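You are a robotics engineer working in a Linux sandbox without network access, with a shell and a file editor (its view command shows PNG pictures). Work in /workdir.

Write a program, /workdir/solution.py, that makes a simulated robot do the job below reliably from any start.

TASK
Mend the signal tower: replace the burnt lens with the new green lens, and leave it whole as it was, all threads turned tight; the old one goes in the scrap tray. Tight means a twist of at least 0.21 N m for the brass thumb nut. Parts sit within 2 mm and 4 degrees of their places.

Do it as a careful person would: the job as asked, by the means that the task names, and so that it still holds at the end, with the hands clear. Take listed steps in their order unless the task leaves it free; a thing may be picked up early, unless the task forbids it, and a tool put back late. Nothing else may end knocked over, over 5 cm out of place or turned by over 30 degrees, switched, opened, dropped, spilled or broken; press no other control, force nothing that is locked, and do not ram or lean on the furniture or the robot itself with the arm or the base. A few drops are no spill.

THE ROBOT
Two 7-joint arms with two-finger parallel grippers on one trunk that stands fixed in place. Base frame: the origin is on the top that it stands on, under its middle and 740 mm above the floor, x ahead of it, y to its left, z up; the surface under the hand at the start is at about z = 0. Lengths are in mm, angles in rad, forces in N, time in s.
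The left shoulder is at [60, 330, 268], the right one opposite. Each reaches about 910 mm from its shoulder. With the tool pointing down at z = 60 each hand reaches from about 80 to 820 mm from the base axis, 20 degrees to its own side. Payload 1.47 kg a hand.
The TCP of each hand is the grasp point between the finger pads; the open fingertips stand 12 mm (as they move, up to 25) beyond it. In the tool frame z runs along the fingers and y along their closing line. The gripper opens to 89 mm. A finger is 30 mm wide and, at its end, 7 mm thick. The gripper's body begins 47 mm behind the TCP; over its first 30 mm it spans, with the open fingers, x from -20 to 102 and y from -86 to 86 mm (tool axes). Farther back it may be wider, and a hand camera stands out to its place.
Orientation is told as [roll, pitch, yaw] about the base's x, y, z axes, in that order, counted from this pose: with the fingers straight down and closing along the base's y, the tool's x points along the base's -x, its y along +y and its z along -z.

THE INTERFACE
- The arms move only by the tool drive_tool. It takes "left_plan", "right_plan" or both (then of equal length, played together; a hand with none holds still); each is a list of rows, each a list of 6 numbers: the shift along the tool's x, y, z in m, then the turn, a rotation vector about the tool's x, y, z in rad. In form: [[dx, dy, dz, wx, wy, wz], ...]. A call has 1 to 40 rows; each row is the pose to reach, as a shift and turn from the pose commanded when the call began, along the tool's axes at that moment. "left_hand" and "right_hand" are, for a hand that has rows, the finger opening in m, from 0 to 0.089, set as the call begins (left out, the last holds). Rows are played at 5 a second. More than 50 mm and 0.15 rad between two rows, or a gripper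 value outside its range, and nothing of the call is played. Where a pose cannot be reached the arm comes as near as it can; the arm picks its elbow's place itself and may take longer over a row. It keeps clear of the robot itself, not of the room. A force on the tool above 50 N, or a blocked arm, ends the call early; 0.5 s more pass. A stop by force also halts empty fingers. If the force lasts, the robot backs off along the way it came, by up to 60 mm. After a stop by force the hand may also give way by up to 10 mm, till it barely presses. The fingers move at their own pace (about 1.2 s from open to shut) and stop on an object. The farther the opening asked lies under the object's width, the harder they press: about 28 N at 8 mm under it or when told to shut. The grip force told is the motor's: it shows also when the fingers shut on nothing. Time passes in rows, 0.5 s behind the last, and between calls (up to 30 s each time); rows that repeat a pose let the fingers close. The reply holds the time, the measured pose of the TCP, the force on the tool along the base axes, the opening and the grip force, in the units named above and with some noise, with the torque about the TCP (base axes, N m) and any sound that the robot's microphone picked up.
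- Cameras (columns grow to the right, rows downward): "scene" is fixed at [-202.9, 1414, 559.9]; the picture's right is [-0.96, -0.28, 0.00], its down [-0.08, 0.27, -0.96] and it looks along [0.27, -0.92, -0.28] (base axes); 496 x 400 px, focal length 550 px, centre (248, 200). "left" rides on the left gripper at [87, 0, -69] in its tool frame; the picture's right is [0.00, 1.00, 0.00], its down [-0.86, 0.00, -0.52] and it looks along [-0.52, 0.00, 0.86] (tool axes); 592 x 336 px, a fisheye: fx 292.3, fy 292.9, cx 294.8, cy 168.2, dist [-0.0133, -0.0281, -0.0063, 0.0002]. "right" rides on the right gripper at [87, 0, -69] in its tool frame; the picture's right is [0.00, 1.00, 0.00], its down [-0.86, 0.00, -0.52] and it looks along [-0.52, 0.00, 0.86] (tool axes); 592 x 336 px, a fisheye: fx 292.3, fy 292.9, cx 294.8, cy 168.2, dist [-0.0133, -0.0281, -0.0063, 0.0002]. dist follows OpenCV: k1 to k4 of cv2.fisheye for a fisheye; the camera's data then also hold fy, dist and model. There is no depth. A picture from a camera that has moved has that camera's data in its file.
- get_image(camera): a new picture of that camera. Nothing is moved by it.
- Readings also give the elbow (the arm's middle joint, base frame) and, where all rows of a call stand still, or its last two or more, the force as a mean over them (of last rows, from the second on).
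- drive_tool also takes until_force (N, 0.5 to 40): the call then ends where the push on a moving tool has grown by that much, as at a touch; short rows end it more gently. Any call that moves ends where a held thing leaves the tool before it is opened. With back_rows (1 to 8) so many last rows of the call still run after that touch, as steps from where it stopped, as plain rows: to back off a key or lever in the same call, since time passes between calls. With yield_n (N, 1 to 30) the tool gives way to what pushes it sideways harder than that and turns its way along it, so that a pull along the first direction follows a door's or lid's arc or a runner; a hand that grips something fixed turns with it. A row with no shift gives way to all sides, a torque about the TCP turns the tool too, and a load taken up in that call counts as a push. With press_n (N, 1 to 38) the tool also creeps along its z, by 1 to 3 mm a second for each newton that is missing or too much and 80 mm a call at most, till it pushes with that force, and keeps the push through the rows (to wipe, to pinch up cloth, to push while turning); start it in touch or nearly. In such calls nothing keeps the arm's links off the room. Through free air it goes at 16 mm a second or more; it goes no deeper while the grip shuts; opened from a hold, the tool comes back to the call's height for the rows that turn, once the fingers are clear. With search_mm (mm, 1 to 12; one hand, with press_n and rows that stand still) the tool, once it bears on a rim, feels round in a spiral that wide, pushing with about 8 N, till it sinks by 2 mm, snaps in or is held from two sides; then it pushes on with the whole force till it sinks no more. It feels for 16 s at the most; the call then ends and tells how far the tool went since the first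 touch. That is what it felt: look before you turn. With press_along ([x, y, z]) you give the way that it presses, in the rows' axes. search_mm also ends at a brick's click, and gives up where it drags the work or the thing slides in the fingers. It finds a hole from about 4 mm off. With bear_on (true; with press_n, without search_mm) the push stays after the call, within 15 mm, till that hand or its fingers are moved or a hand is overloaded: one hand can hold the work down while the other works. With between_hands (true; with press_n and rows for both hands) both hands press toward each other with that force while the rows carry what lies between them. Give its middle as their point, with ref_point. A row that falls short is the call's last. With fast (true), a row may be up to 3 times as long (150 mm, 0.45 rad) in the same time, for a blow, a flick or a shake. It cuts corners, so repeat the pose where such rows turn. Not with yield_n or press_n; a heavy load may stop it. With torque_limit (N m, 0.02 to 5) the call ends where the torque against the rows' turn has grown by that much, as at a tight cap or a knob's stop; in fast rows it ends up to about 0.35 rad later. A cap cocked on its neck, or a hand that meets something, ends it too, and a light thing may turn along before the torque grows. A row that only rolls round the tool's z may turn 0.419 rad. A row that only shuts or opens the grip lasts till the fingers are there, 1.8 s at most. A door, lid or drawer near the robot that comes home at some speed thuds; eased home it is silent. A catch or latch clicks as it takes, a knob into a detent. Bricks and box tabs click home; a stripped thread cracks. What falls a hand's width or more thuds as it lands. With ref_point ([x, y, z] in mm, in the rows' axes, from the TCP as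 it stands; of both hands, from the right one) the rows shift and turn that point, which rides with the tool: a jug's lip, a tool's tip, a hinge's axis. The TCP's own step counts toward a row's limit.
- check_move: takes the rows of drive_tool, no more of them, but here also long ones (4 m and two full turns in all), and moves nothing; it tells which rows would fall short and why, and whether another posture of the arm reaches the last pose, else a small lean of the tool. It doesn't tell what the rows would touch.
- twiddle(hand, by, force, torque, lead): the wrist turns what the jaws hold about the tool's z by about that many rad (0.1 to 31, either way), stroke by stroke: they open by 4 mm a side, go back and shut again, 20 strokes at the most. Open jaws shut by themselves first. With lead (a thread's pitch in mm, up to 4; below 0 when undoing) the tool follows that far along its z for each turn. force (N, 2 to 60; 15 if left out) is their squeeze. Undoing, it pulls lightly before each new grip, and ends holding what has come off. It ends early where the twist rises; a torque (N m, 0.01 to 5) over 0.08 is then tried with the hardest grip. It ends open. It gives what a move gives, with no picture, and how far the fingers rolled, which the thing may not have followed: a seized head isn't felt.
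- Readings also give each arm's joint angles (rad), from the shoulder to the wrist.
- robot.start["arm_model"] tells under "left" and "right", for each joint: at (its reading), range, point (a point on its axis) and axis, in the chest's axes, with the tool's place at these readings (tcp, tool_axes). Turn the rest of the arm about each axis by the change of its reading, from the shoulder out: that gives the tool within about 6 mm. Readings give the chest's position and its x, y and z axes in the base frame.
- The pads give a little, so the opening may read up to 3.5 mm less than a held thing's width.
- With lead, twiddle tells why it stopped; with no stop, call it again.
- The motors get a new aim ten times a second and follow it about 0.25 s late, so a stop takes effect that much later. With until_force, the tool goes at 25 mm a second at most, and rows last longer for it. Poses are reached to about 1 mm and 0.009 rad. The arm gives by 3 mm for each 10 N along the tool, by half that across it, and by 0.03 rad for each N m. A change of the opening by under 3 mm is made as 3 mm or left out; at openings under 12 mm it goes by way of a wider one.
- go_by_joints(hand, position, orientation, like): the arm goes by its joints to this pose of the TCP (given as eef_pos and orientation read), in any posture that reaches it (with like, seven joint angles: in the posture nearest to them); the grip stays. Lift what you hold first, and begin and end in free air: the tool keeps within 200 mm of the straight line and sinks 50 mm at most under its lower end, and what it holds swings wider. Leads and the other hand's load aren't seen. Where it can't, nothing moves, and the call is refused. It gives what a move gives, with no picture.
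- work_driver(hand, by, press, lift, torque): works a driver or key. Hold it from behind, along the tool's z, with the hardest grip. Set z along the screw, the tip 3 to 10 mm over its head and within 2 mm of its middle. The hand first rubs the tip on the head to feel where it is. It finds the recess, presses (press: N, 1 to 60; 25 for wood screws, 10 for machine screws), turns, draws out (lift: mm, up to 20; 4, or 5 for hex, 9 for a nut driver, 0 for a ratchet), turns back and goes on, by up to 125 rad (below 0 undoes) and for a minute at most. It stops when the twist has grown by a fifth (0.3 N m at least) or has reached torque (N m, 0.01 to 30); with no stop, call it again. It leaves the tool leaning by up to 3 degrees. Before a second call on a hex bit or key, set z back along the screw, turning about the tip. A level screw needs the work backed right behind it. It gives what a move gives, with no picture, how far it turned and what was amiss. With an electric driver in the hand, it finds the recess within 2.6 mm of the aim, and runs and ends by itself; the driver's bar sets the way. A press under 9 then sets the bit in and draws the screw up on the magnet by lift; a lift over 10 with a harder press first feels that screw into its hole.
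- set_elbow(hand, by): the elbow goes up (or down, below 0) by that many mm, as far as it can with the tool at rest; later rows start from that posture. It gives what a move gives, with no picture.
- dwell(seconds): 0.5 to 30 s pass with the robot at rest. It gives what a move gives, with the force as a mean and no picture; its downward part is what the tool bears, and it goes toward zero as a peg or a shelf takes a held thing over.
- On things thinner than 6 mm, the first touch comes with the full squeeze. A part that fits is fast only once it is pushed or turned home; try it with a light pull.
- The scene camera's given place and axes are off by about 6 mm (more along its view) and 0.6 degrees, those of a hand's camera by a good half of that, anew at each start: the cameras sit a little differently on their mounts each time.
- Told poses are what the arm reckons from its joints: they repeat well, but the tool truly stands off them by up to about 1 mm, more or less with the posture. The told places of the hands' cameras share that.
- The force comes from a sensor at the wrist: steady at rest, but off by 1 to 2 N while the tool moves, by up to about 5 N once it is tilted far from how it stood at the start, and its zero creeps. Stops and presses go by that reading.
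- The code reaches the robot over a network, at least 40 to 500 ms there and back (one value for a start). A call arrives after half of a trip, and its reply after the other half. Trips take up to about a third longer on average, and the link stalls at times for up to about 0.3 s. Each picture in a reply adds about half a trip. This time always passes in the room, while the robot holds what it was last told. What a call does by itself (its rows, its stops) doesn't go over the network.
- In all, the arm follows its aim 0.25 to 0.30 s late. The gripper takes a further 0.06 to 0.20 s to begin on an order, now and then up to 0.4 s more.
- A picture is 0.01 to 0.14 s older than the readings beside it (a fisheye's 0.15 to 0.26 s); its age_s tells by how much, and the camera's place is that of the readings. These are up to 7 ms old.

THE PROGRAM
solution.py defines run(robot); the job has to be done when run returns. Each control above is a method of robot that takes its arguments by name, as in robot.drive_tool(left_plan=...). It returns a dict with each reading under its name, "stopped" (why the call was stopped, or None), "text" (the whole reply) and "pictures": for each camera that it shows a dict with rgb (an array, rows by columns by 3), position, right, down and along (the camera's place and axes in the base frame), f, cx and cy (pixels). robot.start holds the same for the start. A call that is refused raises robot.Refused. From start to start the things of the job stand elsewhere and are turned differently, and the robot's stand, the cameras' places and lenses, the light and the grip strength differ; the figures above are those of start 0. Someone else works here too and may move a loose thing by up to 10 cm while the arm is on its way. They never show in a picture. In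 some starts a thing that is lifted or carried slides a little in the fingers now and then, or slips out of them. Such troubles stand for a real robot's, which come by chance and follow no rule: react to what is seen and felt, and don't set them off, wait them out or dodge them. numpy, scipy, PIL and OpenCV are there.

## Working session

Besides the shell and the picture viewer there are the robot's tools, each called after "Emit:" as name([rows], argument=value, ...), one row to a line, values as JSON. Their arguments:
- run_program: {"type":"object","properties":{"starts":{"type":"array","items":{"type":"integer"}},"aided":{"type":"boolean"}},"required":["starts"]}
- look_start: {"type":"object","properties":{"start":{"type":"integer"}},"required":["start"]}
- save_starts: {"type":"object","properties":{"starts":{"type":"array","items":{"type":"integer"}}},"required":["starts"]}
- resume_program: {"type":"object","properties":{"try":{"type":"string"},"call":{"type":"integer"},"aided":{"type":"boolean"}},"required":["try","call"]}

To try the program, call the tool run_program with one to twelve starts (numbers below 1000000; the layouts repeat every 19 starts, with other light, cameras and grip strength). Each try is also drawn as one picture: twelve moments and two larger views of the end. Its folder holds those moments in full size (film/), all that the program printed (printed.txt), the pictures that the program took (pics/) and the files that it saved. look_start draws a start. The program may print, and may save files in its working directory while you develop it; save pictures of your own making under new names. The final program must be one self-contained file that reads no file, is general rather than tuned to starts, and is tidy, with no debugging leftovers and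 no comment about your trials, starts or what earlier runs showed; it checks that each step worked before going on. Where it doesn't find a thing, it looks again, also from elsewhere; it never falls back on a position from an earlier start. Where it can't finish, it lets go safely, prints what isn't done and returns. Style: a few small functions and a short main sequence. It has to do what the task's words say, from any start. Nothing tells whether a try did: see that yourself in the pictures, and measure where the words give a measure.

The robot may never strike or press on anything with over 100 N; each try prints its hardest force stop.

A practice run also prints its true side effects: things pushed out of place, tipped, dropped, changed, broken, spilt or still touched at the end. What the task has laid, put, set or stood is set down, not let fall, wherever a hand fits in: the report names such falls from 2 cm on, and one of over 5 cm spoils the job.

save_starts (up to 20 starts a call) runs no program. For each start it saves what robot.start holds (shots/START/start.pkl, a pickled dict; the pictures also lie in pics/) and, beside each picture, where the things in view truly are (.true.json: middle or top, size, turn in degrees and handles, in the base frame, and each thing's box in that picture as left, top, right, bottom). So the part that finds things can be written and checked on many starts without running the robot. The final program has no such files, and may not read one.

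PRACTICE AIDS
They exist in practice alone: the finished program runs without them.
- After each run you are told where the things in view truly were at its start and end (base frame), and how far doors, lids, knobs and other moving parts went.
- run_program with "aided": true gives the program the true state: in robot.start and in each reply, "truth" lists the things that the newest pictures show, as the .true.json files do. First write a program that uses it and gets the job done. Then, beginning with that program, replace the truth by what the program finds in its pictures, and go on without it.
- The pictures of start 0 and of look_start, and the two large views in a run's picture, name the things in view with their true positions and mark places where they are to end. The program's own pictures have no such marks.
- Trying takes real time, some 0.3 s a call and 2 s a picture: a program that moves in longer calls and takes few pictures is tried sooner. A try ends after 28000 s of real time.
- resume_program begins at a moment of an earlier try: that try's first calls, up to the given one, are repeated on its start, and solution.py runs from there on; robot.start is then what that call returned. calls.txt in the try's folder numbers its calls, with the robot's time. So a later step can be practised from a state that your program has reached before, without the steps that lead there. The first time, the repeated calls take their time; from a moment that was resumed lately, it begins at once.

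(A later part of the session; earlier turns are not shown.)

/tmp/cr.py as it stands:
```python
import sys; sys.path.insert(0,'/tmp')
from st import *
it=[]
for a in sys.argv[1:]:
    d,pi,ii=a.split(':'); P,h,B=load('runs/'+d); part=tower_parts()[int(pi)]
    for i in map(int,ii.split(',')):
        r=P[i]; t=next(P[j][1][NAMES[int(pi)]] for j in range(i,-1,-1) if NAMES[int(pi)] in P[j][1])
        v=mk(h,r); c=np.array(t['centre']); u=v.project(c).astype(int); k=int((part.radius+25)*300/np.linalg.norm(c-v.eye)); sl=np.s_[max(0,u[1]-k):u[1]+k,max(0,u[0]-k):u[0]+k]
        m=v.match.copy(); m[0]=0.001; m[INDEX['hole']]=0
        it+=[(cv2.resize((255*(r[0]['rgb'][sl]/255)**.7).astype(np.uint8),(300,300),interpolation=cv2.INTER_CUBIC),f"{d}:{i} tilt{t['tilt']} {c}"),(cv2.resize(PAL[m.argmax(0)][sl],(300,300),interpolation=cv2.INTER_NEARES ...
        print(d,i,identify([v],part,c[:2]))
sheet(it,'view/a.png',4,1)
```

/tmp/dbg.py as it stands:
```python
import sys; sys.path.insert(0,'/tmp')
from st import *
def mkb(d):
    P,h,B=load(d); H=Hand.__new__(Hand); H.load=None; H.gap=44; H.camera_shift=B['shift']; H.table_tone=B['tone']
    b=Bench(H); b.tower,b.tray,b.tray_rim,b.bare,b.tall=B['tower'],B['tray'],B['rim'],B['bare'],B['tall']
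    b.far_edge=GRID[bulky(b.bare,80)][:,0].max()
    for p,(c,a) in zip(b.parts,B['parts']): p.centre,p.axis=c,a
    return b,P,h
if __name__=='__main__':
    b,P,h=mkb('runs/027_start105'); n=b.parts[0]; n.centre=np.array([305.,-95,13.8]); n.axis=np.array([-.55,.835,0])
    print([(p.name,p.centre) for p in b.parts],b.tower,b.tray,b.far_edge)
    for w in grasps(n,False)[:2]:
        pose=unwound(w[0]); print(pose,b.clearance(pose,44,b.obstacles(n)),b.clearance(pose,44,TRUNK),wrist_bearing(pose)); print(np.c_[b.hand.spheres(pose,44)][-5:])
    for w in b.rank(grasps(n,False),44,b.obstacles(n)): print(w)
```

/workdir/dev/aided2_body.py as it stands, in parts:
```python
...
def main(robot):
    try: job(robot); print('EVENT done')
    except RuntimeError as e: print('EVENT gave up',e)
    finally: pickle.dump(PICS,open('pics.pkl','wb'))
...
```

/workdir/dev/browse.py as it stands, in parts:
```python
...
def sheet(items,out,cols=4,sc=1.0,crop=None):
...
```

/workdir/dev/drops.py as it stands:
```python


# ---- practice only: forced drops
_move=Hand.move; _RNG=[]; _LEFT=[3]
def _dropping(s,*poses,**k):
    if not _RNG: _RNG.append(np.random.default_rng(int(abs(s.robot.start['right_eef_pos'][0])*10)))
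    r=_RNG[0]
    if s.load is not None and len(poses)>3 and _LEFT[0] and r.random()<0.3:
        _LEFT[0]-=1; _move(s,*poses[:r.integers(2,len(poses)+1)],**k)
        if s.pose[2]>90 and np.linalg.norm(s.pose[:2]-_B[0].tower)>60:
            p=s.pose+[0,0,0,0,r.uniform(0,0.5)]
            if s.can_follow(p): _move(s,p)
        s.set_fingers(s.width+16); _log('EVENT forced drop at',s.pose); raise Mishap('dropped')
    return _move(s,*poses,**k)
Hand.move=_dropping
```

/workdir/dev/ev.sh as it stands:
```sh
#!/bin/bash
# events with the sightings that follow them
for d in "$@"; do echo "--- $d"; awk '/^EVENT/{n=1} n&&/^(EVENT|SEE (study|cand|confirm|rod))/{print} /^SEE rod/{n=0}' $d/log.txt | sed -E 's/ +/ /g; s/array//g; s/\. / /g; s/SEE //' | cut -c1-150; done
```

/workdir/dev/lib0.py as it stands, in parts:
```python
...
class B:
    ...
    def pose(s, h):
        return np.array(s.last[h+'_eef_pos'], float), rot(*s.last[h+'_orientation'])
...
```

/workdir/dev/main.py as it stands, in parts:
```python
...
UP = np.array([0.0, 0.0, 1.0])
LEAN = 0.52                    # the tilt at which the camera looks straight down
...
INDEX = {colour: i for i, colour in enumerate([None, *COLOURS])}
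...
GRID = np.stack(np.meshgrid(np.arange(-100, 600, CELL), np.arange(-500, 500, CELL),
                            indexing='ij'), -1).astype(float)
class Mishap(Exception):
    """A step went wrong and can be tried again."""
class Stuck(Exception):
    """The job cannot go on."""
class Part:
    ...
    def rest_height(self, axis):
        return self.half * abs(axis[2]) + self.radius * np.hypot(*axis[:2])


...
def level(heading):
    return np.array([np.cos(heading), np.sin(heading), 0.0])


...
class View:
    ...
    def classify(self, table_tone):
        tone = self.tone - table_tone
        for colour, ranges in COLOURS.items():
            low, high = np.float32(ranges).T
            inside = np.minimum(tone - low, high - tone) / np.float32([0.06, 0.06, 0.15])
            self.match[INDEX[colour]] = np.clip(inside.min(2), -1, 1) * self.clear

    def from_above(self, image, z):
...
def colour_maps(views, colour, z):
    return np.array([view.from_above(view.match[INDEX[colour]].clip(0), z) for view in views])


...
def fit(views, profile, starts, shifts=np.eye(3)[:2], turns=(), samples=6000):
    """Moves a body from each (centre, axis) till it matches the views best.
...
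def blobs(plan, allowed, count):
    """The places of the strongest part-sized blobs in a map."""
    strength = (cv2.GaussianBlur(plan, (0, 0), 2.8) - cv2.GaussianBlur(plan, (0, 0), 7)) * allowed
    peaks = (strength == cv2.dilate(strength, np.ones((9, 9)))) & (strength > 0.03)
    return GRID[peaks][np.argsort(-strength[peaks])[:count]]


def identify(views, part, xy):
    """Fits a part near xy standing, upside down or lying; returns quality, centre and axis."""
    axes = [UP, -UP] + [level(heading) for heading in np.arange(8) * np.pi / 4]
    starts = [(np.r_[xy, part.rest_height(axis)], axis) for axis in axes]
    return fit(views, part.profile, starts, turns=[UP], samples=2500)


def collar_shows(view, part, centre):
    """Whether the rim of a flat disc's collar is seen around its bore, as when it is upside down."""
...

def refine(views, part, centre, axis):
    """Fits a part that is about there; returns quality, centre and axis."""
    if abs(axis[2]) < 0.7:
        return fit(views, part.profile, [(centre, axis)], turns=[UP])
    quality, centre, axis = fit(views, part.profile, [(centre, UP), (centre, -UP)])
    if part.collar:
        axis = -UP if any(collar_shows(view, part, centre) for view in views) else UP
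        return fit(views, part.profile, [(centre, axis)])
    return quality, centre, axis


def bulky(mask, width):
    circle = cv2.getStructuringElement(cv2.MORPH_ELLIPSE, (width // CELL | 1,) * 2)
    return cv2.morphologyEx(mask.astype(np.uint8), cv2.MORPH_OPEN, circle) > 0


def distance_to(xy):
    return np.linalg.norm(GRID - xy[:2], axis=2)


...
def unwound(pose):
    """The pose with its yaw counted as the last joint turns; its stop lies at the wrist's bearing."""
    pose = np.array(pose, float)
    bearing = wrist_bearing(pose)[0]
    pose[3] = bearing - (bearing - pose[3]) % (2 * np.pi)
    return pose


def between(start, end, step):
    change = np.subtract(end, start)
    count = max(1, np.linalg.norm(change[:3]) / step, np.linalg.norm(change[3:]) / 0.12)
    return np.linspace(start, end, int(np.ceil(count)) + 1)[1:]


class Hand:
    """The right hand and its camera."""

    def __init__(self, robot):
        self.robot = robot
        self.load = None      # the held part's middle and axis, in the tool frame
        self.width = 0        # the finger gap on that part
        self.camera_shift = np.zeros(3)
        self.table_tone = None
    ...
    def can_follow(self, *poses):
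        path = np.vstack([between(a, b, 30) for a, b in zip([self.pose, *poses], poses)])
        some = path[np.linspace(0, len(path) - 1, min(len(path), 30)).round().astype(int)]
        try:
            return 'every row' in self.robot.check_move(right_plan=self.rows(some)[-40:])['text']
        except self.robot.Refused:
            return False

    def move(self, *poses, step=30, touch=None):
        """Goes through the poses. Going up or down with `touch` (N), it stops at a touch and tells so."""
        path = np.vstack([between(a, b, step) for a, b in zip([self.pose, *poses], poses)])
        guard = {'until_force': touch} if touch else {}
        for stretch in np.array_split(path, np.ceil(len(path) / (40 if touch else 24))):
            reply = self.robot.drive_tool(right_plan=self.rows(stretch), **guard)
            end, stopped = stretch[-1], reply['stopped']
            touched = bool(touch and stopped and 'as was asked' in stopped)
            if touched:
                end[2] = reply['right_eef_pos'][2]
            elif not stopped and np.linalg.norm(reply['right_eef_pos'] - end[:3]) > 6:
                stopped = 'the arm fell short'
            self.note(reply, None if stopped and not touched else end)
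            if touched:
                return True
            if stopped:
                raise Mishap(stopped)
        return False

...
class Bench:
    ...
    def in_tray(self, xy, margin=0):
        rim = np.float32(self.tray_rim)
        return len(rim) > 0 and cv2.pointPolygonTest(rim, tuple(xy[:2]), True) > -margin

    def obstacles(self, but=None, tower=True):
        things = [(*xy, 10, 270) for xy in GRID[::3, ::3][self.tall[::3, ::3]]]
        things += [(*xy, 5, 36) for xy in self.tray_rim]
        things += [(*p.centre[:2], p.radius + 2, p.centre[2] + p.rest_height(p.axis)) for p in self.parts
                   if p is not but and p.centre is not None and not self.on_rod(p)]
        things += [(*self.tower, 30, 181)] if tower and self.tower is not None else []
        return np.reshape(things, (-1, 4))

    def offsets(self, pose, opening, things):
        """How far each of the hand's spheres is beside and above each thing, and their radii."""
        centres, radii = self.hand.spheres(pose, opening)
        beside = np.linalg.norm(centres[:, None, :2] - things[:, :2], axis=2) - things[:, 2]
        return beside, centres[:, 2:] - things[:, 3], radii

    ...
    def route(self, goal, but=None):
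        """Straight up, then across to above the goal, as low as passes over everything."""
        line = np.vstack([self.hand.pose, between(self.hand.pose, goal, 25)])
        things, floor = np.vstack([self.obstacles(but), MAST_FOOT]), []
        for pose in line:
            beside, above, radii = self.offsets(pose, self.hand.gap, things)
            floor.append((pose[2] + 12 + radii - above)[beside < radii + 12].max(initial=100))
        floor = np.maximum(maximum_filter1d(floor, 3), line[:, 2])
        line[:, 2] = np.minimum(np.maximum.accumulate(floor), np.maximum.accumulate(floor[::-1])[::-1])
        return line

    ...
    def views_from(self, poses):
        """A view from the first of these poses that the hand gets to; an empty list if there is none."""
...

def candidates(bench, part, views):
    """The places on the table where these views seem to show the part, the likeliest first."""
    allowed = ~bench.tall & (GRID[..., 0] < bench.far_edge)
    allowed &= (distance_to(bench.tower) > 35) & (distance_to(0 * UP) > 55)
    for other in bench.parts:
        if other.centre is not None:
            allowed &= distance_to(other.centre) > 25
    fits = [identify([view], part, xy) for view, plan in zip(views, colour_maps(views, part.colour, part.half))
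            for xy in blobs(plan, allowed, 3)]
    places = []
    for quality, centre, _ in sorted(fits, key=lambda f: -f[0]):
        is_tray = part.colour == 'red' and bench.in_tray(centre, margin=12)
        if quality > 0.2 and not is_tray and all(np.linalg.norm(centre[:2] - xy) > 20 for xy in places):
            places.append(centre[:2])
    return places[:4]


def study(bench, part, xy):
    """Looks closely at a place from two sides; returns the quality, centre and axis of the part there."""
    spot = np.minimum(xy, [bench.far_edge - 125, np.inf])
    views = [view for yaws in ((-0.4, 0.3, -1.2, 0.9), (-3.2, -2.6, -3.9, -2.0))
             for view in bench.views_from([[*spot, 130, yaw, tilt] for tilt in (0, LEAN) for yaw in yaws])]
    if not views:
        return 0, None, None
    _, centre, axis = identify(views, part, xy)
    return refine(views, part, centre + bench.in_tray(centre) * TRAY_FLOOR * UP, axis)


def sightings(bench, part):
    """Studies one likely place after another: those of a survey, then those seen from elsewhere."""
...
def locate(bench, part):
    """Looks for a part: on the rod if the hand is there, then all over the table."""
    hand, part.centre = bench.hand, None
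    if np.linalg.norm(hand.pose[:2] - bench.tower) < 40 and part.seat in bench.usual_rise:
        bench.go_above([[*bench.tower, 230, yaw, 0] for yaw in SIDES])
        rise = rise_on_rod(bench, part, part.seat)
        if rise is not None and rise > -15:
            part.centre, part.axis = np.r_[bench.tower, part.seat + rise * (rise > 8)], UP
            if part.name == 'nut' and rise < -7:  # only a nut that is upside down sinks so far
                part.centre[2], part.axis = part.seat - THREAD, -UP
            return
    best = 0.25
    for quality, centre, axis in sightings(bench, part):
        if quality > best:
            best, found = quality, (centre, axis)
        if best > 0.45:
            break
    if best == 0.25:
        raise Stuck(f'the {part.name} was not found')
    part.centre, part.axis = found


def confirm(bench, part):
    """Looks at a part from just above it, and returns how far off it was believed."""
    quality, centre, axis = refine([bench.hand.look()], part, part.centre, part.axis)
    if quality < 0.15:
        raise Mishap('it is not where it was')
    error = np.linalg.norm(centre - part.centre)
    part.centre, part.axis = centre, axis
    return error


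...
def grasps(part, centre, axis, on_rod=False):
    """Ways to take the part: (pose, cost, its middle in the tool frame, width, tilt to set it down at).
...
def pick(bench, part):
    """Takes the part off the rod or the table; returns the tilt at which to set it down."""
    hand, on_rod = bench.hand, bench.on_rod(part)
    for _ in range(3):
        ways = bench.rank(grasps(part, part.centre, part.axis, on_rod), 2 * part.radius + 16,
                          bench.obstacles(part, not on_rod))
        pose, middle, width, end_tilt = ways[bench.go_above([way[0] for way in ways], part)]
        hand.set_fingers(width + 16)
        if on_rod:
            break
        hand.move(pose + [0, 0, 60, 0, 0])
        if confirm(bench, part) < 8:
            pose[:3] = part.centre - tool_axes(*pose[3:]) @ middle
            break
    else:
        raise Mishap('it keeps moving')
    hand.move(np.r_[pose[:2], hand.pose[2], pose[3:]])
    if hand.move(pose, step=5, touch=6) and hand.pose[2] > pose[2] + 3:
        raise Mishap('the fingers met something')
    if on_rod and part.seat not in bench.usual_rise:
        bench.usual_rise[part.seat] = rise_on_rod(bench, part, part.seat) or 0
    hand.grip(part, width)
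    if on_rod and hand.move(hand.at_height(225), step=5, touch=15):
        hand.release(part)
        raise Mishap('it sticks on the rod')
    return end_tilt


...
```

View /workdir/view/a.png

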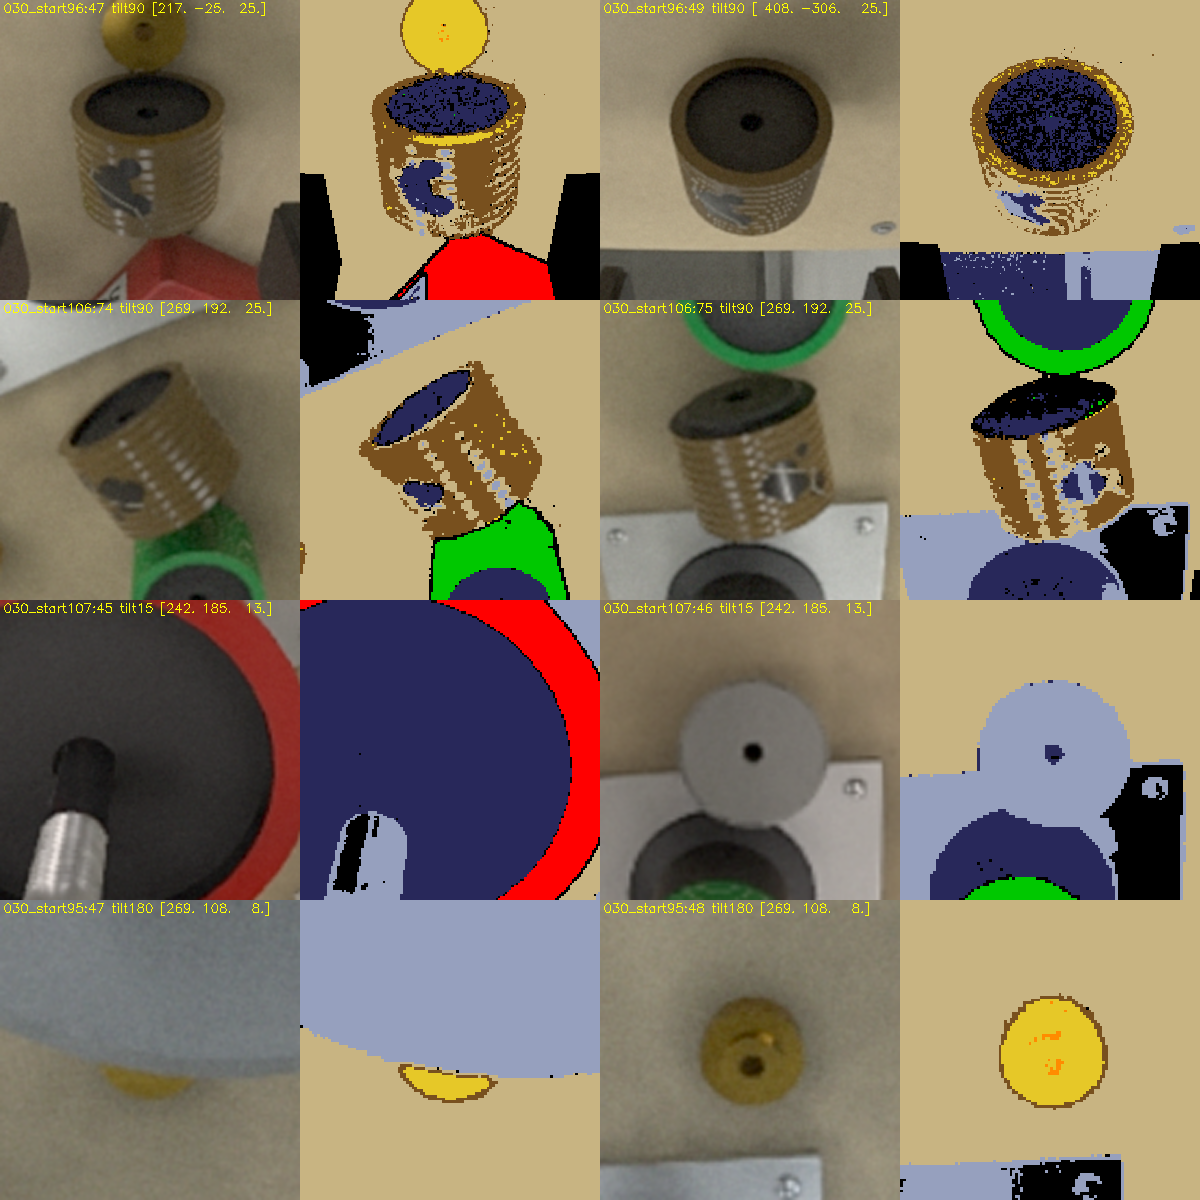

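```bash
cd /workdir; python3 - <<'EOF'
s=open('dev/main.py').read()
def rep(a,b,n=1):
    global s
    assert s.count(a)==n,(s.count(a),a)
    s=s.replace(a,b)
def span(a,b,new):
    global s
    i=s.index(a); j=s.index(b,i); s=s[:i]+new+s[j:]
rep("""            self.match[INDEX[colour]] = np.clip(inside.min(2), -1, 1) * self.clear
""","""            match = np.clip(inside.min(2), -1, 1)
            if colour in ('burnt', 'orange'):  # the gleam on a lens's ribs hides these colours
                match = cv2.morphologyEx(match, cv2.MORPH_CLOSE, np.ones((5, 5)))
            self.match[INDEX[colour]] = match * self.clear
""")
rep("""    spot = np.minimum(xy, [bench.far_edge - 125, np.inf])
    views = [view for yaws in ((-0.4, 0.3, -1.2, 0.9), (-3.2, -2.6, -3.9, -2.0))
             for view in bench.views_from([[*spot, 130, yaw, tilt] for tilt in (0, LEAN) for yaw in yaws])]
""","""    spot, views = np.minimum(xy, [bench.far_edge - 125, np.inf]), []
    for yaws in ((-0.4, 0.3, -1.2, 0.9), (-3.2, -2.6, -3.9, -2.0)):
        open_yaws = [yaw for yaw in yaws if  # the tower must not stand between the camera and the place
                     np.linalg.norm(np.linspace(xy, spot - 87 * level(yaw)[:2], 6) - bench.tower, axis=1).min() > 45]
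        views += bench.views_from([[*spot, 130, yaw, tilt] for tilt in (0, LEAN) for yaw in open_yaws])
""")
rep("""        line = np.vstack([self.hand.pose, between(self.hand.pose, goal, 25)])
""","""        stops = [self.hand.pose, goal]
        if max(abs(stop[4]) for stop in stops) > LEAN + 0.02:  # turning while it leans far would flip the wrist
            spot = min(stops, key=lambda stop: stop[0])[:3]
            stops[1:1] = np.array([[*spot, *stops[0][3:]], [*spot, stops[0][3], 0],
                                   [*spot, goal[3], 0], [*spot, *goal[3:]]])
        line = np.vstack([stops[0], path_through(stops, 25)])
""")
span("def between(","class Hand:",'''def path_through(poses, step):
    """Poses at most `step` apart that lead from the first of these through the others."""
    path = []
    for start, end in zip(poses, poses[1:]):
        change = np.subtract(end, start)
        count = max(1, np.linalg.norm(change[:3]) / step, np.linalg.norm(change[3:]) / 0.12)
        path.append(np.linspace(start, end, int(np.ceil(count)) + 1)[1:])
    return np.vstack(path)


''')
rep("np.vstack([between(a, b, 30) for a, b in zip([self.pose, *poses], poses)])","path_through([self.pose, *poses], 30)")
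rep("np.vstack([between(a, b, step) for a, b in zip([self.pose, *poses], poses)])","path_through([self.pose, *poses], step)")
span("def candidates(","def study(",'''def candidates(bench, part, views):
    """The places on the table where these views seem to show the part, the likeliest first."""
    allowed = ~bench.tall & (GRID[..., 0] < bench.far_edge) & (distance_to(0 * UP) > 55)
    fits = [identify([view], part, xy) for view, plan in zip(views, colour_maps(views, part.colour, part.half))
            for xy in blobs(plan, allowed & (distance_to(bench.tower) > 35), 4)]
    known = [other.centre[:2] for other in bench.parts if other.centre is not None]
    places = []
    for quality, centre, _ in sorted(fits, key=lambda f: -f[0]):
        is_tray = part.colour == 'red' and bench.in_tray(centre, margin=12)
        if quality > 0.15 and not is_tray and all(np.linalg.norm(centre[:2] - xy) > 20 for xy in known + places):
            places.append(centre[:2])
    return places[:4]


''')
open('dev/main.py','w').write(s)
EOF
python3 /tmp/cr.py 030_start96:4:36,37,47,49 030_start106:4:74,75,78,81 ; (python3 /tmp/bm.py 'runs/0[23][40]_start[189]*' | grep -E "med") & python3 /tmp/bm2.py 'runs/02[48]_*'; wait
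```

```text
030_start96 36 (np.float32(0.4122569), array([215.25, -24.75,  25.  ]), array([-0.49,  0.87,  0.  ]))
030_start96 37 (np.float32(0.57551086), array([217.5, -25. ,  25. ]), array([-0.39,  0.92,  0.  ]))
030_start96 47 (np.float32(0.41177732), array([216., -25.,  25.]), array([-0.45,  0.89,  0.  ]))
030_start96 49 (np.float32(0.12711349), array([ 408.  , -303.12,   25.  ]), array([-0.01,  1.  ,  0.  ]))
030_start106 74 (np.float32(0.4948826), array([268.5, 192.5,  25. ]), array([-0.98, -0.2 ,  0.  ]))
030_start106 75 (np.float32(0.17136924), array([265.25, 191.12,  25.  ]), array([0.98, 0.18, 0.  ]))
030_start106 78 (np.float32(0.112699635), array([265., 191.,  25.]), array([0.98, 0.19, 0.  ]))
030_start106 81 (np.float32(0.14917438), array([264.62, 191.12,  25.  ]), array([0.99, 0.15, 0.  ]))
absent cover 33 [-9.   -9.   -9.   -9.   -1.23]
absent nut 33 [-9. -9. -9. -9. -9.]
absent orange lens 33 [-9. -9. -9. -9. -9.]
absent red lens 33 [-9. -9. -9. -9. -9.]
cal 108 [0.6  0.75 0.82 0.86 0.92]
dz burnt 17 [-1.    0.08  2.25  3.4   4.25]
dz cover 33 [-0.62 -0.12  0.38  1.35  1.5 ]
dz green 16 [-0.75 -0.44  1.19  2.62  3.25]
dz nut 76 [-4.75 -1.75  0.5   0.94  1.5 ]
dz orange 33 [-1.5  -0.1   1.    2.4   2.88]
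dz red 33 [-0.12  0.4   2.12  3.35  3.88]
rod burnt 17 [0.36 0.38 0.45 0.51 0.57]
rod cover 33 [0.76 0.81 0.9  0.95 0.97]
rod green 16 [0.55 0.58 0.63 0.68 0.7 ]
rod nut 76 [0.71 0.8  0.88 0.92 0.93]
rod orange 33 [0.28 0.38 0.46 0.5  0.54]
rod red 33 [0.41 0.51 0.62 0.7  0.71]
tower 18 [0.58 0.6  0.66 0.7  0.7 ]
brass thumb nut 0 15 q min 0.84 med 0.91 err max 2.1 false max -0.73
brass thumb nut 1 9 q min 0.67 med 0.77 err max 1.3 false max -0.31
brass thumb nut 2 8 q min 0.56 med 0.84 err max 1.9 false max 0.55
grey tower cover 0 15 q min 0.54 med 0.90 err max 2.1 false max -0.06
grey tower cover 1 2 q min 0.29 med 0.49 err max 1.3 false max -0.25
grey tower cover 2 4 q min 0.36 med 0.86 err max 17.4 false max -0.70
red lens 0 15 q min 0.65 med 0.77 err max 2.5 false max 0.00
red lens 1 4 q min 0.36 med 0.75 err max 5.5 false max -1.00
orange lens 0 15 q min 0.49 med 0.65 err max 2.0 false max 0.13
orange lens 1 8 q min 0.14 med 0.70 err max 6.3 false max 0.00
orange lens 2 1 q min 0.77 med 0.77 err max 1.5 false max -0.20
burnt lens 0 13 q min 0.44 med 0.54 err max 2.8 false max 0.59
burnt lens 1 8 q min 0.20 med 0.46 err max 52.4 false max -0.07
green lens 0 17 q min 0.82 med 0.88 err max 2.0 false max 0.48
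```

```bash
cd /workdir; python3 - <<'EOF'
s=open('dev/main.py').read()
def rep(a,b,n=1):
    global s
    assert s.count(a)==n,(s.count(a),a)
    s=s.replace(a,b)
def span(a,b,new):
    global s
    i=s.index(a); j=s.index(b,i); s=s[:i]+new+s[j:]
span("def refine(","def bulky(",'''def refine(views, part, centre, axis):
    """Fits a part that is about there, but may have toppled; returns quality, centre and axis."""
    floor = centre - part.rest_height(axis) * UP
    starts = [(floor + part.rest_height(way) * UP, way) for way in (axis, UP, -UP)]
    quality, centre, axis = fit(views, part.profile, starts, turns=[UP])
    if part.collar and abs(axis[2]) > 0.7:
        axis = -UP if any(collar_shows(view, part, centre) for view in views) else UP
        return fit(views, part.profile, [(centre, axis)])
    return quality, centre, axis


''')
rep("if quality < 0.15:\n        raise Mishap('it is not","if quality < 0.05:\n        raise Mishap('it is not")
span("    best = 0.25\n","def confirm(",'''    best = (0.15, None, UP)
    for sighting in sightings(bench, part):
        best = max(best, sighting, key=lambda found: found[0])
        if best[0] > 0.4:
            break
    _, part.centre, part.axis = best
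    if part.centre is None:
        raise Stuck(f'the {part.name} was not found')


''')
rep("""        if confirm(bench, part) < 8:
            pose[:3]""","""        believed_axis = part.axis
        if confirm(bench, part) < 8 and part.axis @ believed_axis > 0.97:
            pose[:3]""")
open('dev/main.py','w').write(s)
EOF
python3 -c "import sys; sys.path.insert(0,'dev'); import main"; cat dev/main.py dev/trace.py dev/drops.py > solution.py
```

```text
(no output)
```

Emit:
run_program(starts=[96,106,107,134,137,138,139,141,143,147], aided=true)

```text
start 96: the program ran to its end; ended at 1668 s after 852 calls; force stops 0; side effects: none; picture: runs/031_start96/film.png
truly, at the start (base frame, mm): green lens middle [150.0, -129.0, 20.0], turned -4.0 degrees; orange lens middle [185.0, 150.0, 96.0], turned -90.0 degrees; red lens middle [185.0, 150.0, 132.0], turned -90.0 degrees; grey tower cover middle [185.0, 150.0, 157.0], turned -90.0 degrees; brass thumb nut middle [185.0, 150.0, 173.0], turned -90.0 degrees; burnt lens middle [185.0, 150.0, 60.0], turned -90.0 degrees; scrap tray top [290.0, -143.0, 4.0], turned -99.0 degrees; leaflet middle [411.0, 466.0, 133.0], turned -88.0 degrees
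truly, at the end (base frame, mm): green lens middle [185.0, 150.0, 60.0], turned -38.0 degrees; orange lens middle [185.0, 150.0, 96.0], turned -91.0 degrees; red lens middle [185.0, 150.0, 132.0], turned 173.0 degrees; grey tower cover middle [185.0, 150.0, 157.0], turned -131.0 degrees; brass thumb nut middle [185.0, 150.0, 173.0], turned 130.0 degrees; burnt lens middle [291.0, -145.0, 24.0], turned -45.0 degrees; scrap tray top [290.0, -143.0, 4.0], turned -99.0 degrees; leaflet middle [411.0, 466.0, 133.0], turned -88.0 degrees; scrap tray middle [290.0, -143.0, 18.0], turned -99.0 degrees
The cover: dropped; trying again.
The cover: it is not where it was; trying again.
The cover: it is not where it was; trying again.
The cover: it is not where it was; trying again.
The cover: it keeps moving; trying again.
The cover: the fingers did not close on it; trying again.
The cover: dropped; trying again.
The red lens: dropped; trying again.
The tower is mended.

start 106: the program ran to its end; ended at 1474 s after 873 calls; force stops 0; side effects: none; picture: runs/031_start106/film.png
truly, at the start (base frame, mm): green lens middle [327.0, 186.0, 20.0], turned 175.0 degrees; orange lens middle [185.0, 200.0, 96.0], turned -90.0 degrees; red lens middle [185.0, 200.0, 132.0], turned -90.0 degrees; grey tower cover middle [185.0, 200.0, 157.0], turned -90.0 degrees; brass thumb nut middle [185.0, 200.0, 173.0], turned -90.0 degrees; burnt lens middle [185.0, 200.0, 60.0], turned -90.0 degrees; scrap tray top [216.0, -72.0, 4.0], turned -52.0 degrees; leaflet middle [327.0, 576.0, 133.0], turned -105.0 degrees; scrap tray middle [216.0, -72.0, 18.0], turned -52.0 degrees
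truly, at the end (base frame, mm): green lens middle [185.0, 201.0, 60.0], turned 175.0 degrees; orange lens middle [273.0, -7.0, 31.0], turned 54.0 degrees; red lens middle [380.0, 115.0, 20.0], turned -90.0 degrees; grey tower cover middle [306.0, 25.0, 9.0], turned -99.0 degrees; brass thumb nut middle [290.0, 99.0, 8.0], turned 25.0 degrees; burnt lens middle [212.0, -72.0, 24.0], turned -22.0 degrees; scrap tray top [216.0, -73.0, 4.0], turned -51.0 degrees; leaflet middle [327.0, 576.0, 133.0], turned -105.0 degrees; scrap tray middle [216.0, -73.0, 18.0], turned -51.0 degrees
The orange lens: dropped; trying again.
The orange lens: dropped; trying again.
The orange lens: the arm fell short; trying again.
The orange lens: dropped; trying again.
The orange lens: the arm cannot reach it; trying again.
The orange lens: the arm cannot reach it; trying again.
The orange lens: the arm cannot reach it; trying again.
The orange lens: the arm cannot reach it; trying again.
The orange lens: the arm cannot reach it; trying again.
The orange lens: the arm cannot reach it; trying again.
The orange lens: the arm cannot reach it; trying again.
The orange lens: the arm cannot reach it; trying again.
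Stopped, as the orange lens could not be moved. Not done: fit the orange lens; fit the red lens; fit the cover; fit and tighten the nut

start 107: the program ran to its end; ended at 1436 s after 614 calls; force stops 0; side effects: none; picture: runs/031_start107/film.png
truly, at the start (base frame, mm): green lens middle [118.0, 66.0, 20.0], turned -110.0 degrees; orange lens middle [185.0, 200.0, 96.0], turned -90.0 degrees; red lens middle [185.0, 200.0, 132.0], turned -90.0 degrees; grey tower cover middle [185.0, 200.0, 157.0], turned -90.0 degrees; brass thumb nut middle [185.0, 200.0, 173.0], turned -90.0 degrees; burnt lens middle [185.0, 200.0, 60.0], turned -90.0 degrees; scrap tray top [136.0, -160.0, 4.0], turned 81.0 degrees; leaflet middle [409.0, 429.0, 133.0], turned -86.0 degrees
truly, at the end (base frame, mm): green lens middle [185.0, 201.0, 60.0], turned -144.0 degrees; orange lens middle [185.0, 201.0, 96.0], turned -90.0 degrees; red lens middle [185.0, 201.0, 132.0], turned -88.0 degrees; grey tower cover middle [185.0, 201.0, 157.0], turned 169.0 degrees; brass thumb nut middle [185.0, 200.0, 173.0], turned 126.0 degrees; burnt lens middle [136.0, -159.0, 24.0], turned -51.0 degrees; scrap tray top [136.0, -160.0, 4.0], turned 81.0 degrees; leaflet middle [409.0, 429.0, 133.0], turned -86.0 degrees
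The cover: dropped; trying again.
The cover: it slipped out of the fingers; trying again.
The nut: dropped; trying again.
The nut: it slipped out of the fingers; trying again.
The tower is mended.

start 134: the program ran to its end; ended at 627 s after 302 calls; force stops 0; side effects: none; picture: runs/031_start134/film.png
truly, at the start (base frame, mm): green lens middle [150.0, -129.0, 20.0], turned -4.0 degrees; orange lens middle [185.0, 150.0, 96.0], turned -90.0 degrees; red lens middle [185.0, 150.0, 132.0], turned -90.0 degrees; grey tower cover middle [185.0, 150.0, 157.0], turned -90.0 degrees; brass thumb nut middle [185.0, 150.0, 173.0], turned -90.0 degrees; burnt lens middle [185.0, 150.0, 60.0], turned -90.0 degrees; scrap tray top [290.0, -143.0, 4.0], turned -99.0 degrees; leaflet middle [411.0, 466.0, 133.0], turned -88.0 degrees; scrap tray middle [290.0, -143.0, 18.0], turned -99.0 degrees
truly, at the end (base frame, mm): green lens middle [150.0, -129.0, 20.0], turned -5.0 degrees; orange lens middle [366.0, 39.0, 20.0], turned -79.0 degrees; red lens middle [275.0, 40.0, 20.0], turned -146.0 degrees; grey tower cover middle [320.0, 115.0, 9.0], turned -90.0 degrees; brass thumb nut middle [200.0, 10.0, 8.0], turned -135.0 degrees; burnt lens middle [273.0, -117.0, 29.0], turned -105.0 degrees; scrap tray top [292.0, -144.0, 4.0], turned -100.0 degrees; leaflet middle [411.0, 466.0, 133.0], turned -88.0 degrees
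The burnt lens: dropped; trying again.
The burnt lens: dropped; trying again.
Stopped, as the burnt lens was not found. Not done: scrap the burnt lens; fit the green lens; fit the orange lens; fit the red lens; fit the cover; fit and tighten the nut

start 137: the program ran to its end; ended at 1169 s after 513 calls; force stops 0; side effects: none; picture: runs/031_start137/film.png
truly, at the start (base frame, mm): green lens middle [25.0, -131.0, 20.0], turned -3.0 degrees; orange lens middle [185.0, 150.0, 96.0], turned -90.0 degrees; red lens middle [185.0, 150.0, 132.0], turned -90.0 degrees; grey tower cover middle [185.0, 150.0, 157.0], turned -90.0 degrees; brass thumb nut middle [185.0, 150.0, 173.0], turned -90.0 degrees; burnt lens middle [185.0, 150.0, 60.0], turned -90.0 degrees; scrap tray top [141.0, -1.0, 4.0], turned 90.0 degrees; leaflet middle [293.0, 468.0, 133.0], turned -88.0 degrees
truly, at the end (base frame, mm): green lens middle [185.0, 150.0, 60.0], turned 168.0 degrees; orange lens middle [184.0, 150.0, 96.0], turned -90.0 degrees; red lens middle [185.0, 149.0, 132.0], turned -92.0 degrees; grey tower cover middle [184.0, 150.0, 157.0], turned -160.0 degrees; brass thumb nut middle [185.0, 150.0, 173.0], turned -171.0 degrees; burnt lens middle [141.0, 0.0, 24.0], turned -39.0 degrees; scrap tray top [141.0, -1.0, 4.0], turned 90.0 degrees; scrap tray middle [141.0, -1.0, 18.0], turned 90.0 degrees; leaflet middle [293.0, 468.0, 133.0], turned -88.0 degrees
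The cover: dropped; trying again.
The cover: dropped; trying again.
The cover: dropped; trying again.
The green lens: the fingers met something; trying again.
The tower is mended.

start 138: the program ran to its end; ended at 994 s after 634 calls; force stops 0; side effects: none; picture: runs/031_start138/film.png
truly, at the start (base frame, mm): green lens middle [115.0, -215.0, 20.0], turned 28.0 degrees; orange lens middle [135.0, 50.0, 96.0], turned -90.0 degrees; red lens middle [135.0, 50.0, 132.0], turned -90.0 degrees; grey tower cover middle [135.0, 50.0, 157.0], turned -90.0 degrees; brass thumb nut middle [135.0, 50.0, 173.0], turned -90.0 degrees; burnt lens middle [135.0, 50.0, 60.0], turned -90.0 degrees; scrap tray top [212.0, -90.0, 4.0], turned -164.0 degrees; leaflet middle [306.0, 368.0, 133.0], turned -83.0 degrees; scrap tray middle [212.0, -90.0, 18.0], turned -164.0 degrees
truly, at the end (base frame, mm): green lens middle [115.0, -215.0, 20.0], turned 28.0 degrees; orange lens middle [246.0, 124.0, 25.0], turned -76.0 degrees; red lens middle [229.0, -216.0, 20.0], turned -79.0 degrees; grey tower cover middle [333.0, -36.0, 9.0], turned -45.0 degrees; brass thumb nut middle [289.0, 39.0, 8.0], turned -30.0 degrees; burnt lens middle [135.0, 50.0, 60.0], turned -90.0 degrees; scrap tray top [212.0, -90.0, 4.0], turned -164.0 degrees; scrap tray middle [212.0, -90.0, 18.0], turned -164.0 degrees; leaflet middle [306.0, 368.0, 133.0], turned -83.0 degrees
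The orange lens: dropped; trying again.
The orange lens: the arm cannot reach it; trying again.
The orange lens: the arm cannot reach it; trying again.
The orange lens: the arm cannot reach it; trying again.
The orange lens: the arm cannot reach it; trying again.
The orange lens: the arm cannot reach it; trying again.
The orange lens: the arm cannot reach it; trying again.
The orange lens: the arm cannot reach it; trying again.
The orange lens: the arm cannot reach it; trying again.
The orange lens: the arm cannot reach it; trying again.
The orange lens: the arm cannot reach it; trying again.
The orange lens: the arm cannot reach it; trying again.
The orange lens: the arm cannot reach it; trying again.
The orange lens: the arm cannot reach it; trying again.
Stopped, as the orange lens could not be moved. Not done: set the orange lens aside; scrap the burnt lens; fit the green lens; fit the orange lens; fit the red lens; fit the cover; fit and tighten the nut

start 139: the program ran to its end; ended at 648 s after 297 calls; force stops 0; side effects: none; picture: runs/031_start139/film.png
truly, at the start (base frame, mm): green lens middle [177.0, -246.0, 20.0], turned 12.0 degrees; orange lens middle [185.0, 0.0, 96.0], turned -90.0 degrees; red lens middle [185.0, 0.0, 132.0], turned -90.0 degrees; grey tower cover middle [185.0, 0.0, 157.0], turned -90.0 degrees; brass thumb nut middle [185.0, 0.0, 173.0], turned -90.0 degrees; burnt lens middle [185.0, 0.0, 60.0], turned -90.0 degrees; scrap tray top [293.0, -157.0, 4.0], turned -101.0 degrees; scrap tray middle [293.0, -157.0, 18.0], turned -101.0 degrees
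truly, at the end (base frame, mm): green lens middle [176.0, -246.0, 20.0], turned 12.0 degrees; orange lens middle [185.0, 0.0, 96.0], turned -90.0 degrees; red lens middle [219.0, -276.0, 25.0], turned -95.0 degrees; grey tower cover middle [425.0, -94.0, 9.0], turned -44.0 degrees; brass thumb nut middle [364.0, -19.0, 8.0], turned 48.0 degrees; burnt lens middle [185.0, 0.0, 60.0], turned -90.0 degrees; scrap tray top [293.0, -157.0, 4.0], turned -101.0 degrees; leaflet middle [318.0, 322.0, 133.0], turned -107.0 degrees
The cover: dropped; trying again.
The red lens: dropped; trying again.
The red lens: the arm cannot reach it; trying again.
Stopped, as the red lens was not found. Not done: set the red lens aside; set the orange lens aside; scrap the burnt lens; fit the green lens; fit the orange lens; fit the red lens; fit the cover; fit and tighten the nut

start 141: the program ran to its end; ended at 1246 s after 492 calls; force stops 0; side effects: none; picture: runs/031_start141/film.png
truly, at the start (base frame, mm): green lens middle [131.0, 72.0, 20.0], turned 105.0 degrees; orange lens middle [185.0, 200.0, 96.0], turned -90.0 degrees; red lens middle [185.0, 200.0, 132.0], turned -90.0 degrees; grey tower cover middle [185.0, 200.0, 157.0], turned -90.0 degrees; brass thumb nut middle [185.0, 200.0, 173.0], turned -90.0 degrees; burnt lens middle [185.0, 200.0, 60.0], turned -90.0 degrees; scrap tray top [152.0, -109.0, 4.0], turned -150.0 degrees; leaflet middle [361.0, 550.0, 133.0], turned -105.0 degrees
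truly, at the end (base frame, mm): green lens middle [185.0, 200.0, 60.0], turned -41.0 degrees; orange lens middle [185.0, 200.0, 96.0], turned -90.0 degrees; red lens middle [185.0, 200.0, 132.0], turned -89.0 degrees; grey tower cover middle [185.0, 200.0, 157.0], turned -59.0 degrees; brass thumb nut middle [185.0, 200.0, 173.0], turned -57.0 degrees; burnt lens middle [153.0, -109.0, 24.0], turned -67.0 degrees; scrap tray top [152.0, -109.0, 4.0], turned -150.0 degrees; leaflet middle [361.0, 550.0, 133.0], turned -105.0 degrees; scrap tray middle [152.0, -109.0, 18.0], turned -150.0 degrees
The green lens: dropped; trying again.
The cover: the fingers did not close on it; trying again.
The cover: the arm fell short; trying again.
The tower is mended.

start 143: the program ran to its end; ended at 1403 s after 567 calls; force stops 0; side effects: none; picture: runs/031_start143/film.png
truly, at the start (base frame, mm): green lens middle [206.0, 24.0, 20.0], turned 42.0 degrees; orange lens middle [135.0, 150.0, 96.0], turned -90.0 degrees; red lens middle [135.0, 150.0, 132.0], turned -90.0 degrees; grey tower cover middle [135.0, 150.0, 157.0], turned -90.0 degrees; brass thumb nut middle [135.0, 150.0, 173.0], turned -90.0 degrees; burnt lens middle [135.0, 150.0, 60.0], turned -90.0 degrees; scrap tray top [43.0, -145.0, 4.0], turned -10.0 degrees; leaflet middle [315.0, 488.0, 133.0], turned -76.0 degrees
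truly, at the end (base frame, mm): green lens middle [135.0, 151.0, 60.0], turned 40.0 degrees; orange lens middle [134.0, 150.0, 96.0], turned -78.0 degrees; red lens middle [135.0, 151.0, 132.0], turned -90.0 degrees; grey tower cover middle [135.0, 151.0, 157.0], turned -126.0 degrees; brass thumb nut middle [135.0, 150.0, 173.0], turned 34.0 degrees; burnt lens middle [42.0, -144.0, 24.0], turned 72.0 degrees; scrap tray top [43.0, -145.0, 4.0], turned -10.0 degrees; leaflet middle [315.0, 488.0, 133.0], turned -76.0 degrees; scrap tray middle [43.0, -145.0, 18.0], turned -10.0 degrees
The cover: dropped; trying again.
The orange lens: dropped; trying again.
The green lens: dropped; trying again.
The tower is mended.

start 147: the program ran to its end; ended at 1115 s after 673 calls; force stops 0; side effects: none; picture: runs/031_start147/film.png
truly, at the start (base frame, mm): green lens middle [103.0, -129.0, 20.0], turned 79.0 degrees; orange lens middle [185.0, 200.0, 96.0], turned -90.0 degrees; red lens middle [185.0, 200.0, 132.0], turned -90.0 degrees; grey tower cover middle [185.0, 200.0, 157.0], turned -90.0 degrees; brass thumb nut middle [185.0, 200.0, 173.0], turned -90.0 degrees; burnt lens middle [185.0, 200.0, 60.0], turned -90.0 degrees; scrap tray top [171.0, 16.0, 4.0], turned 129.0 degrees; leaflet middle [407.0, 403.0, 133.0], turned -86.0 degrees; scrap tray middle [171.0, 16.0, 18.0], turned 129.0 degrees
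truly, at the end (base frame, mm): green lens middle [184.0, 200.0, 60.0], turned 0.0 degrees; orange lens middle [210.0, 8.0, 24.0], turned -77.0 degrees; red lens middle [320.0, -5.0, 20.0], turned -90.0 degrees; grey tower cover middle [350.0, 86.0, 9.0], turned -45.0 degrees; brass thumb nut middle [274.0, 85.0, 8.0], turned 103.0 degrees; burnt lens middle [160.0, 19.0, 24.0], turned -34.0 degrees; scrap tray top [171.0, 16.0, 4.0], turned 129.0 degrees; scrap tray middle [171.0, 16.0, 18.0], turned 129.0 degrees; leaflet middle [407.0, 403.0, 133.0], turned -86.0 degrees
The orange lens: dropped; trying again.
The orange lens: the arm cannot reach it; trying again.
The orange lens: the arm cannot reach it; trying again.
The orange lens: the arm cannot reach it; trying again.
The orange lens: the arm cannot reach it; trying again.
The orange lens: the arm cannot reach it; trying again.
The orange lens: the arm cannot reach it; trying again.
The orange lens: the arm cannot reach it; trying again.
The orange lens: the arm cannot reach it; trying again.
The orange lens: the arm cannot reach it; trying again.
The orange lens: the arm cannot reach it; trying again.
The orange lens: the arm cannot reach it; trying again.
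The orange lens: the arm cannot reach it; trying again.
The orange lens: the arm cannot reach it; trying again.
Stopped, as the orange lens could not be moved. Not done: fit the orange lens; fit the red lens; fit the cover; fit and tighten the nut
```

```bash
cd /workdir; cat > /tmp/d2.py <<'EOF'
import sys; sys.path.insert(0,'/tmp')
from dbg import *
it=[]
for a in sys.argv[1:]:
    d,k=a.split(':'); b,P,h=mkb('runs/'+d); p=b.parts[int(k)]
    import re
    L=[l for l in open('runs/'+d+'/log.txt') if l.startswith('SEE study')]; print(d,L[-1].strip())
    if p.centre is None:
        v=re.findall(r'\[([^\[\]]*)\]',L[-1]); p.centre=np.array(v[0].split(),float); p.axis=np.array(v[1].split(),float)
    W=grasps(p,p.centre,p.axis); T=b.obstacles(p); R=[]
    for w in W:
        pose=unwound(w[0]); be,ab,ra=b.offsets(pose,w[3]+16,T); C=np.hypot(be.clip(0),ab.clip(0))-ra; i,j=np.unravel_index(C.argmin(),C.shape)
        R.append((round(C.min(),1),pose[3:].round(2).tolist(),int(w[3]),int(i),T[j].round().tolist()))
    for r in sorted(R)[::-1][:4]: print('   ',r)
    n=len(P); c=p.centre
    i=max(i for i in range(n) if np.linalg.norm(P[i][2][:2]-c[:2])<30)
    im=np.zeros((*b.bare.shape,3),np.uint8); im[b.bare]=(200,180,130); im[b.tall]=(255,0,0); im[distance_to(c)<25]=(0,0,255)
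    it+=[(P[i][0]['rgb'],d),(cv2.resize(im[::-1,::-1],(480,336),interpolation=0),'')]
sheet(it,'view/a.png',2,1)
EOF
python3 /tmp/d2.py 031_start106:3 031_start138:3 031_start139:2 031_start147:3; dev/ev.sh runs/031_start134 runs/031_start139 | tail -24; grep -B6 -m1 "EVENT pick orange lens the arm cannot" runs/031_start138/log.txt | cut -c1-250
```

```text
031_start106 SEE study orange lens 0.32 [264.62  -7.    25.  ] [-0.99  0.13  0.  ] true [[273.0, -7.0, 31.0], 124]
    (np.float64(-8.0), [-0.09, -0.57], 50, 3, [263.0, -45.0, 5.0, 36.0])
    (np.float64(-8.0), [-3.23, 0.8], 50, 2, [263.0, -45.0, 5.0, 36.0])
    (np.float64(-9.2), [-3.23, 1.0], 50, 6, [213.0, -72.0, 27.0, 44.0])
    (np.float64(-10.6), [-1.66, 0.8], 40, 5, [236.0, -11.0, 5.0, 36.0])
031_start138 SEE study orange lens 0.75 [247.75 127.    25.  ] [-0.95 -0.3   0.  ] true [[246.0, 124.0, 25.0], 90]
    (np.float64(-4.5), [-1.26, 0.8], 40, 0, [275.0, 160.0, 10.0, 270.0])
    (np.float64(-14.9), [-2.83, 0.4], 50, 5, [245.0, 175.0, 10.0, 270.0])
    (np.float64(-18.0), [-1.26, 0.4], 40, 10, [245.0, 175.0, 10.0, 270.0])
    (np.float64(-27.6), [0.31, -0.57], 50, 11, [136.0, 52.0, 30.0, 181.0])
031_start139 SEE study red lens 0.33 [ 218.12 -274.88   25.  ] [-0.99  0.12  0.  ] true [[219.0, -276.0, 25.0], 90]
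    (np.float64(-0.7), [-3.26, 0.4], 50, 5, [224.0, -214.0, 5.0, 36.0])
    (np.float64(-1.3), [-0.12, 0.0], 50, 4, [224.0, -214.0, 5.0, 36.0])
    (np.float64(-1.3), [-3.26, 0.0], 50, 5, [224.0, -214.0, 5.0, 36.0])
    (np.float64(-1.5), [-0.12, 0.8], 50, 4, [243.0, -217.0, 5.0, 36.0])
031_start147 SEE study orange lens 0.72 [209.38   7.    24.  ] [0. 0. 1.] true [[210.0, 8.0, 24.0], 0]
    (np.float64(-6.0), [-3.93, 0.1], 50, 3, [234.0, 25.0, 5.0, 36.0])
    (np.float64(-6.1), [-3.93, 0.4], 50, 3, [234.0, 25.0, 5.0, 36.0])
    (np.float64(-6.4), [-0.79, 0.8], 50, 1, [170.0, 16.0, 27.0, 44.0])
    (np.float64(-6.6), [-0.59, 0.52], 50, 0, [220.0, 42.0, 5.0, 36.0])
cand burnt lens []
cand burnt lens []
EVENT locate burnt lens the burnt lens was not found
--- runs/031_start139
EVENT forced drop at [287.59 -40.5 140.81 -0.81 0.03]
EVENT set_aside cover dropped
cand cover [([286., -41.]), ([148., 38.]), ([208., 38.]), ([ 89., 305.])]
study cover 0.9 [285.38 -40.25 9 ] [0 0 1.] true [[286.0, -40.0, 9.0], 0]
confirm cover [285.5 -40 9 ] [0 0 1.] moved 0.3 q 0.9 err [-0.5 0 0 ] tilt 0
confirm cover [424.36 -94.64 9.13] [0 0 1.] moved 0.8 q 0.93 err [-0.64 -0.64 0.13] tilt 0
rod red lens 2.0 was 99 q 0.63 [185.0, 0.0, 132.0]
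EVENT forced drop at [ 260.57 -278.96 100 -0.98 0.57]
EVENT set_aside red lens dropped
cand red lens []
cand red lens [([ 213., -275.])]
study red lens 0.33 [ 218.12 -274.88 25 ] [-0.99 0.12 0 ] true [[219.0, -276.0, 25.0], 90]
cand red lens []
cand red lens []
EVENT pick red lens the arm cannot reach it
cand red lens []
cand red lens []
cand red lens []
cand red lens []
EVENT locate red lens the red lens was not found
SEE study orange lens 0.74 [248.5 127.5  25. ] [-0.97 -0.26  0.  ] true [[246.0, 124.0, 25.0], 90]
== pick orange lens
#222 drive plan=19 | [289.2  39.9 359.8] [ 0.    0.52 -1.2 ] F [0.1, 0.0, -0.1] gap 66.0 q [ 1.4 -0.4 -0.5  2.2  0.3  1.1 -1.1] t 483.3
#223 set_e by=200 | [290.2  40.1 360.1] [ 0.    0.52 -1.2 ] F [0.2, 0.0, 0.1] gap 66.0 q [ 1.1 -0.4 -0.3  2.1  0.4  1.1 -1.2] t 484.5
     | right hand out of reach, approached as far as the arm can: row 1
#224 go_by position=[290  40 360] orientation=[ 0.    0.52 -1.2 ] | [290.3  39.8 360. ] [ 0.    0.52 -1.2 ] F [-0.2, -0.3, 0.1] gap 66.0 q [ 1.1 -0.4 -0.3  2.1  0.4  1.1 -1.2] t 485.4
EVENT pick orange lens the arm cannot reach it
```

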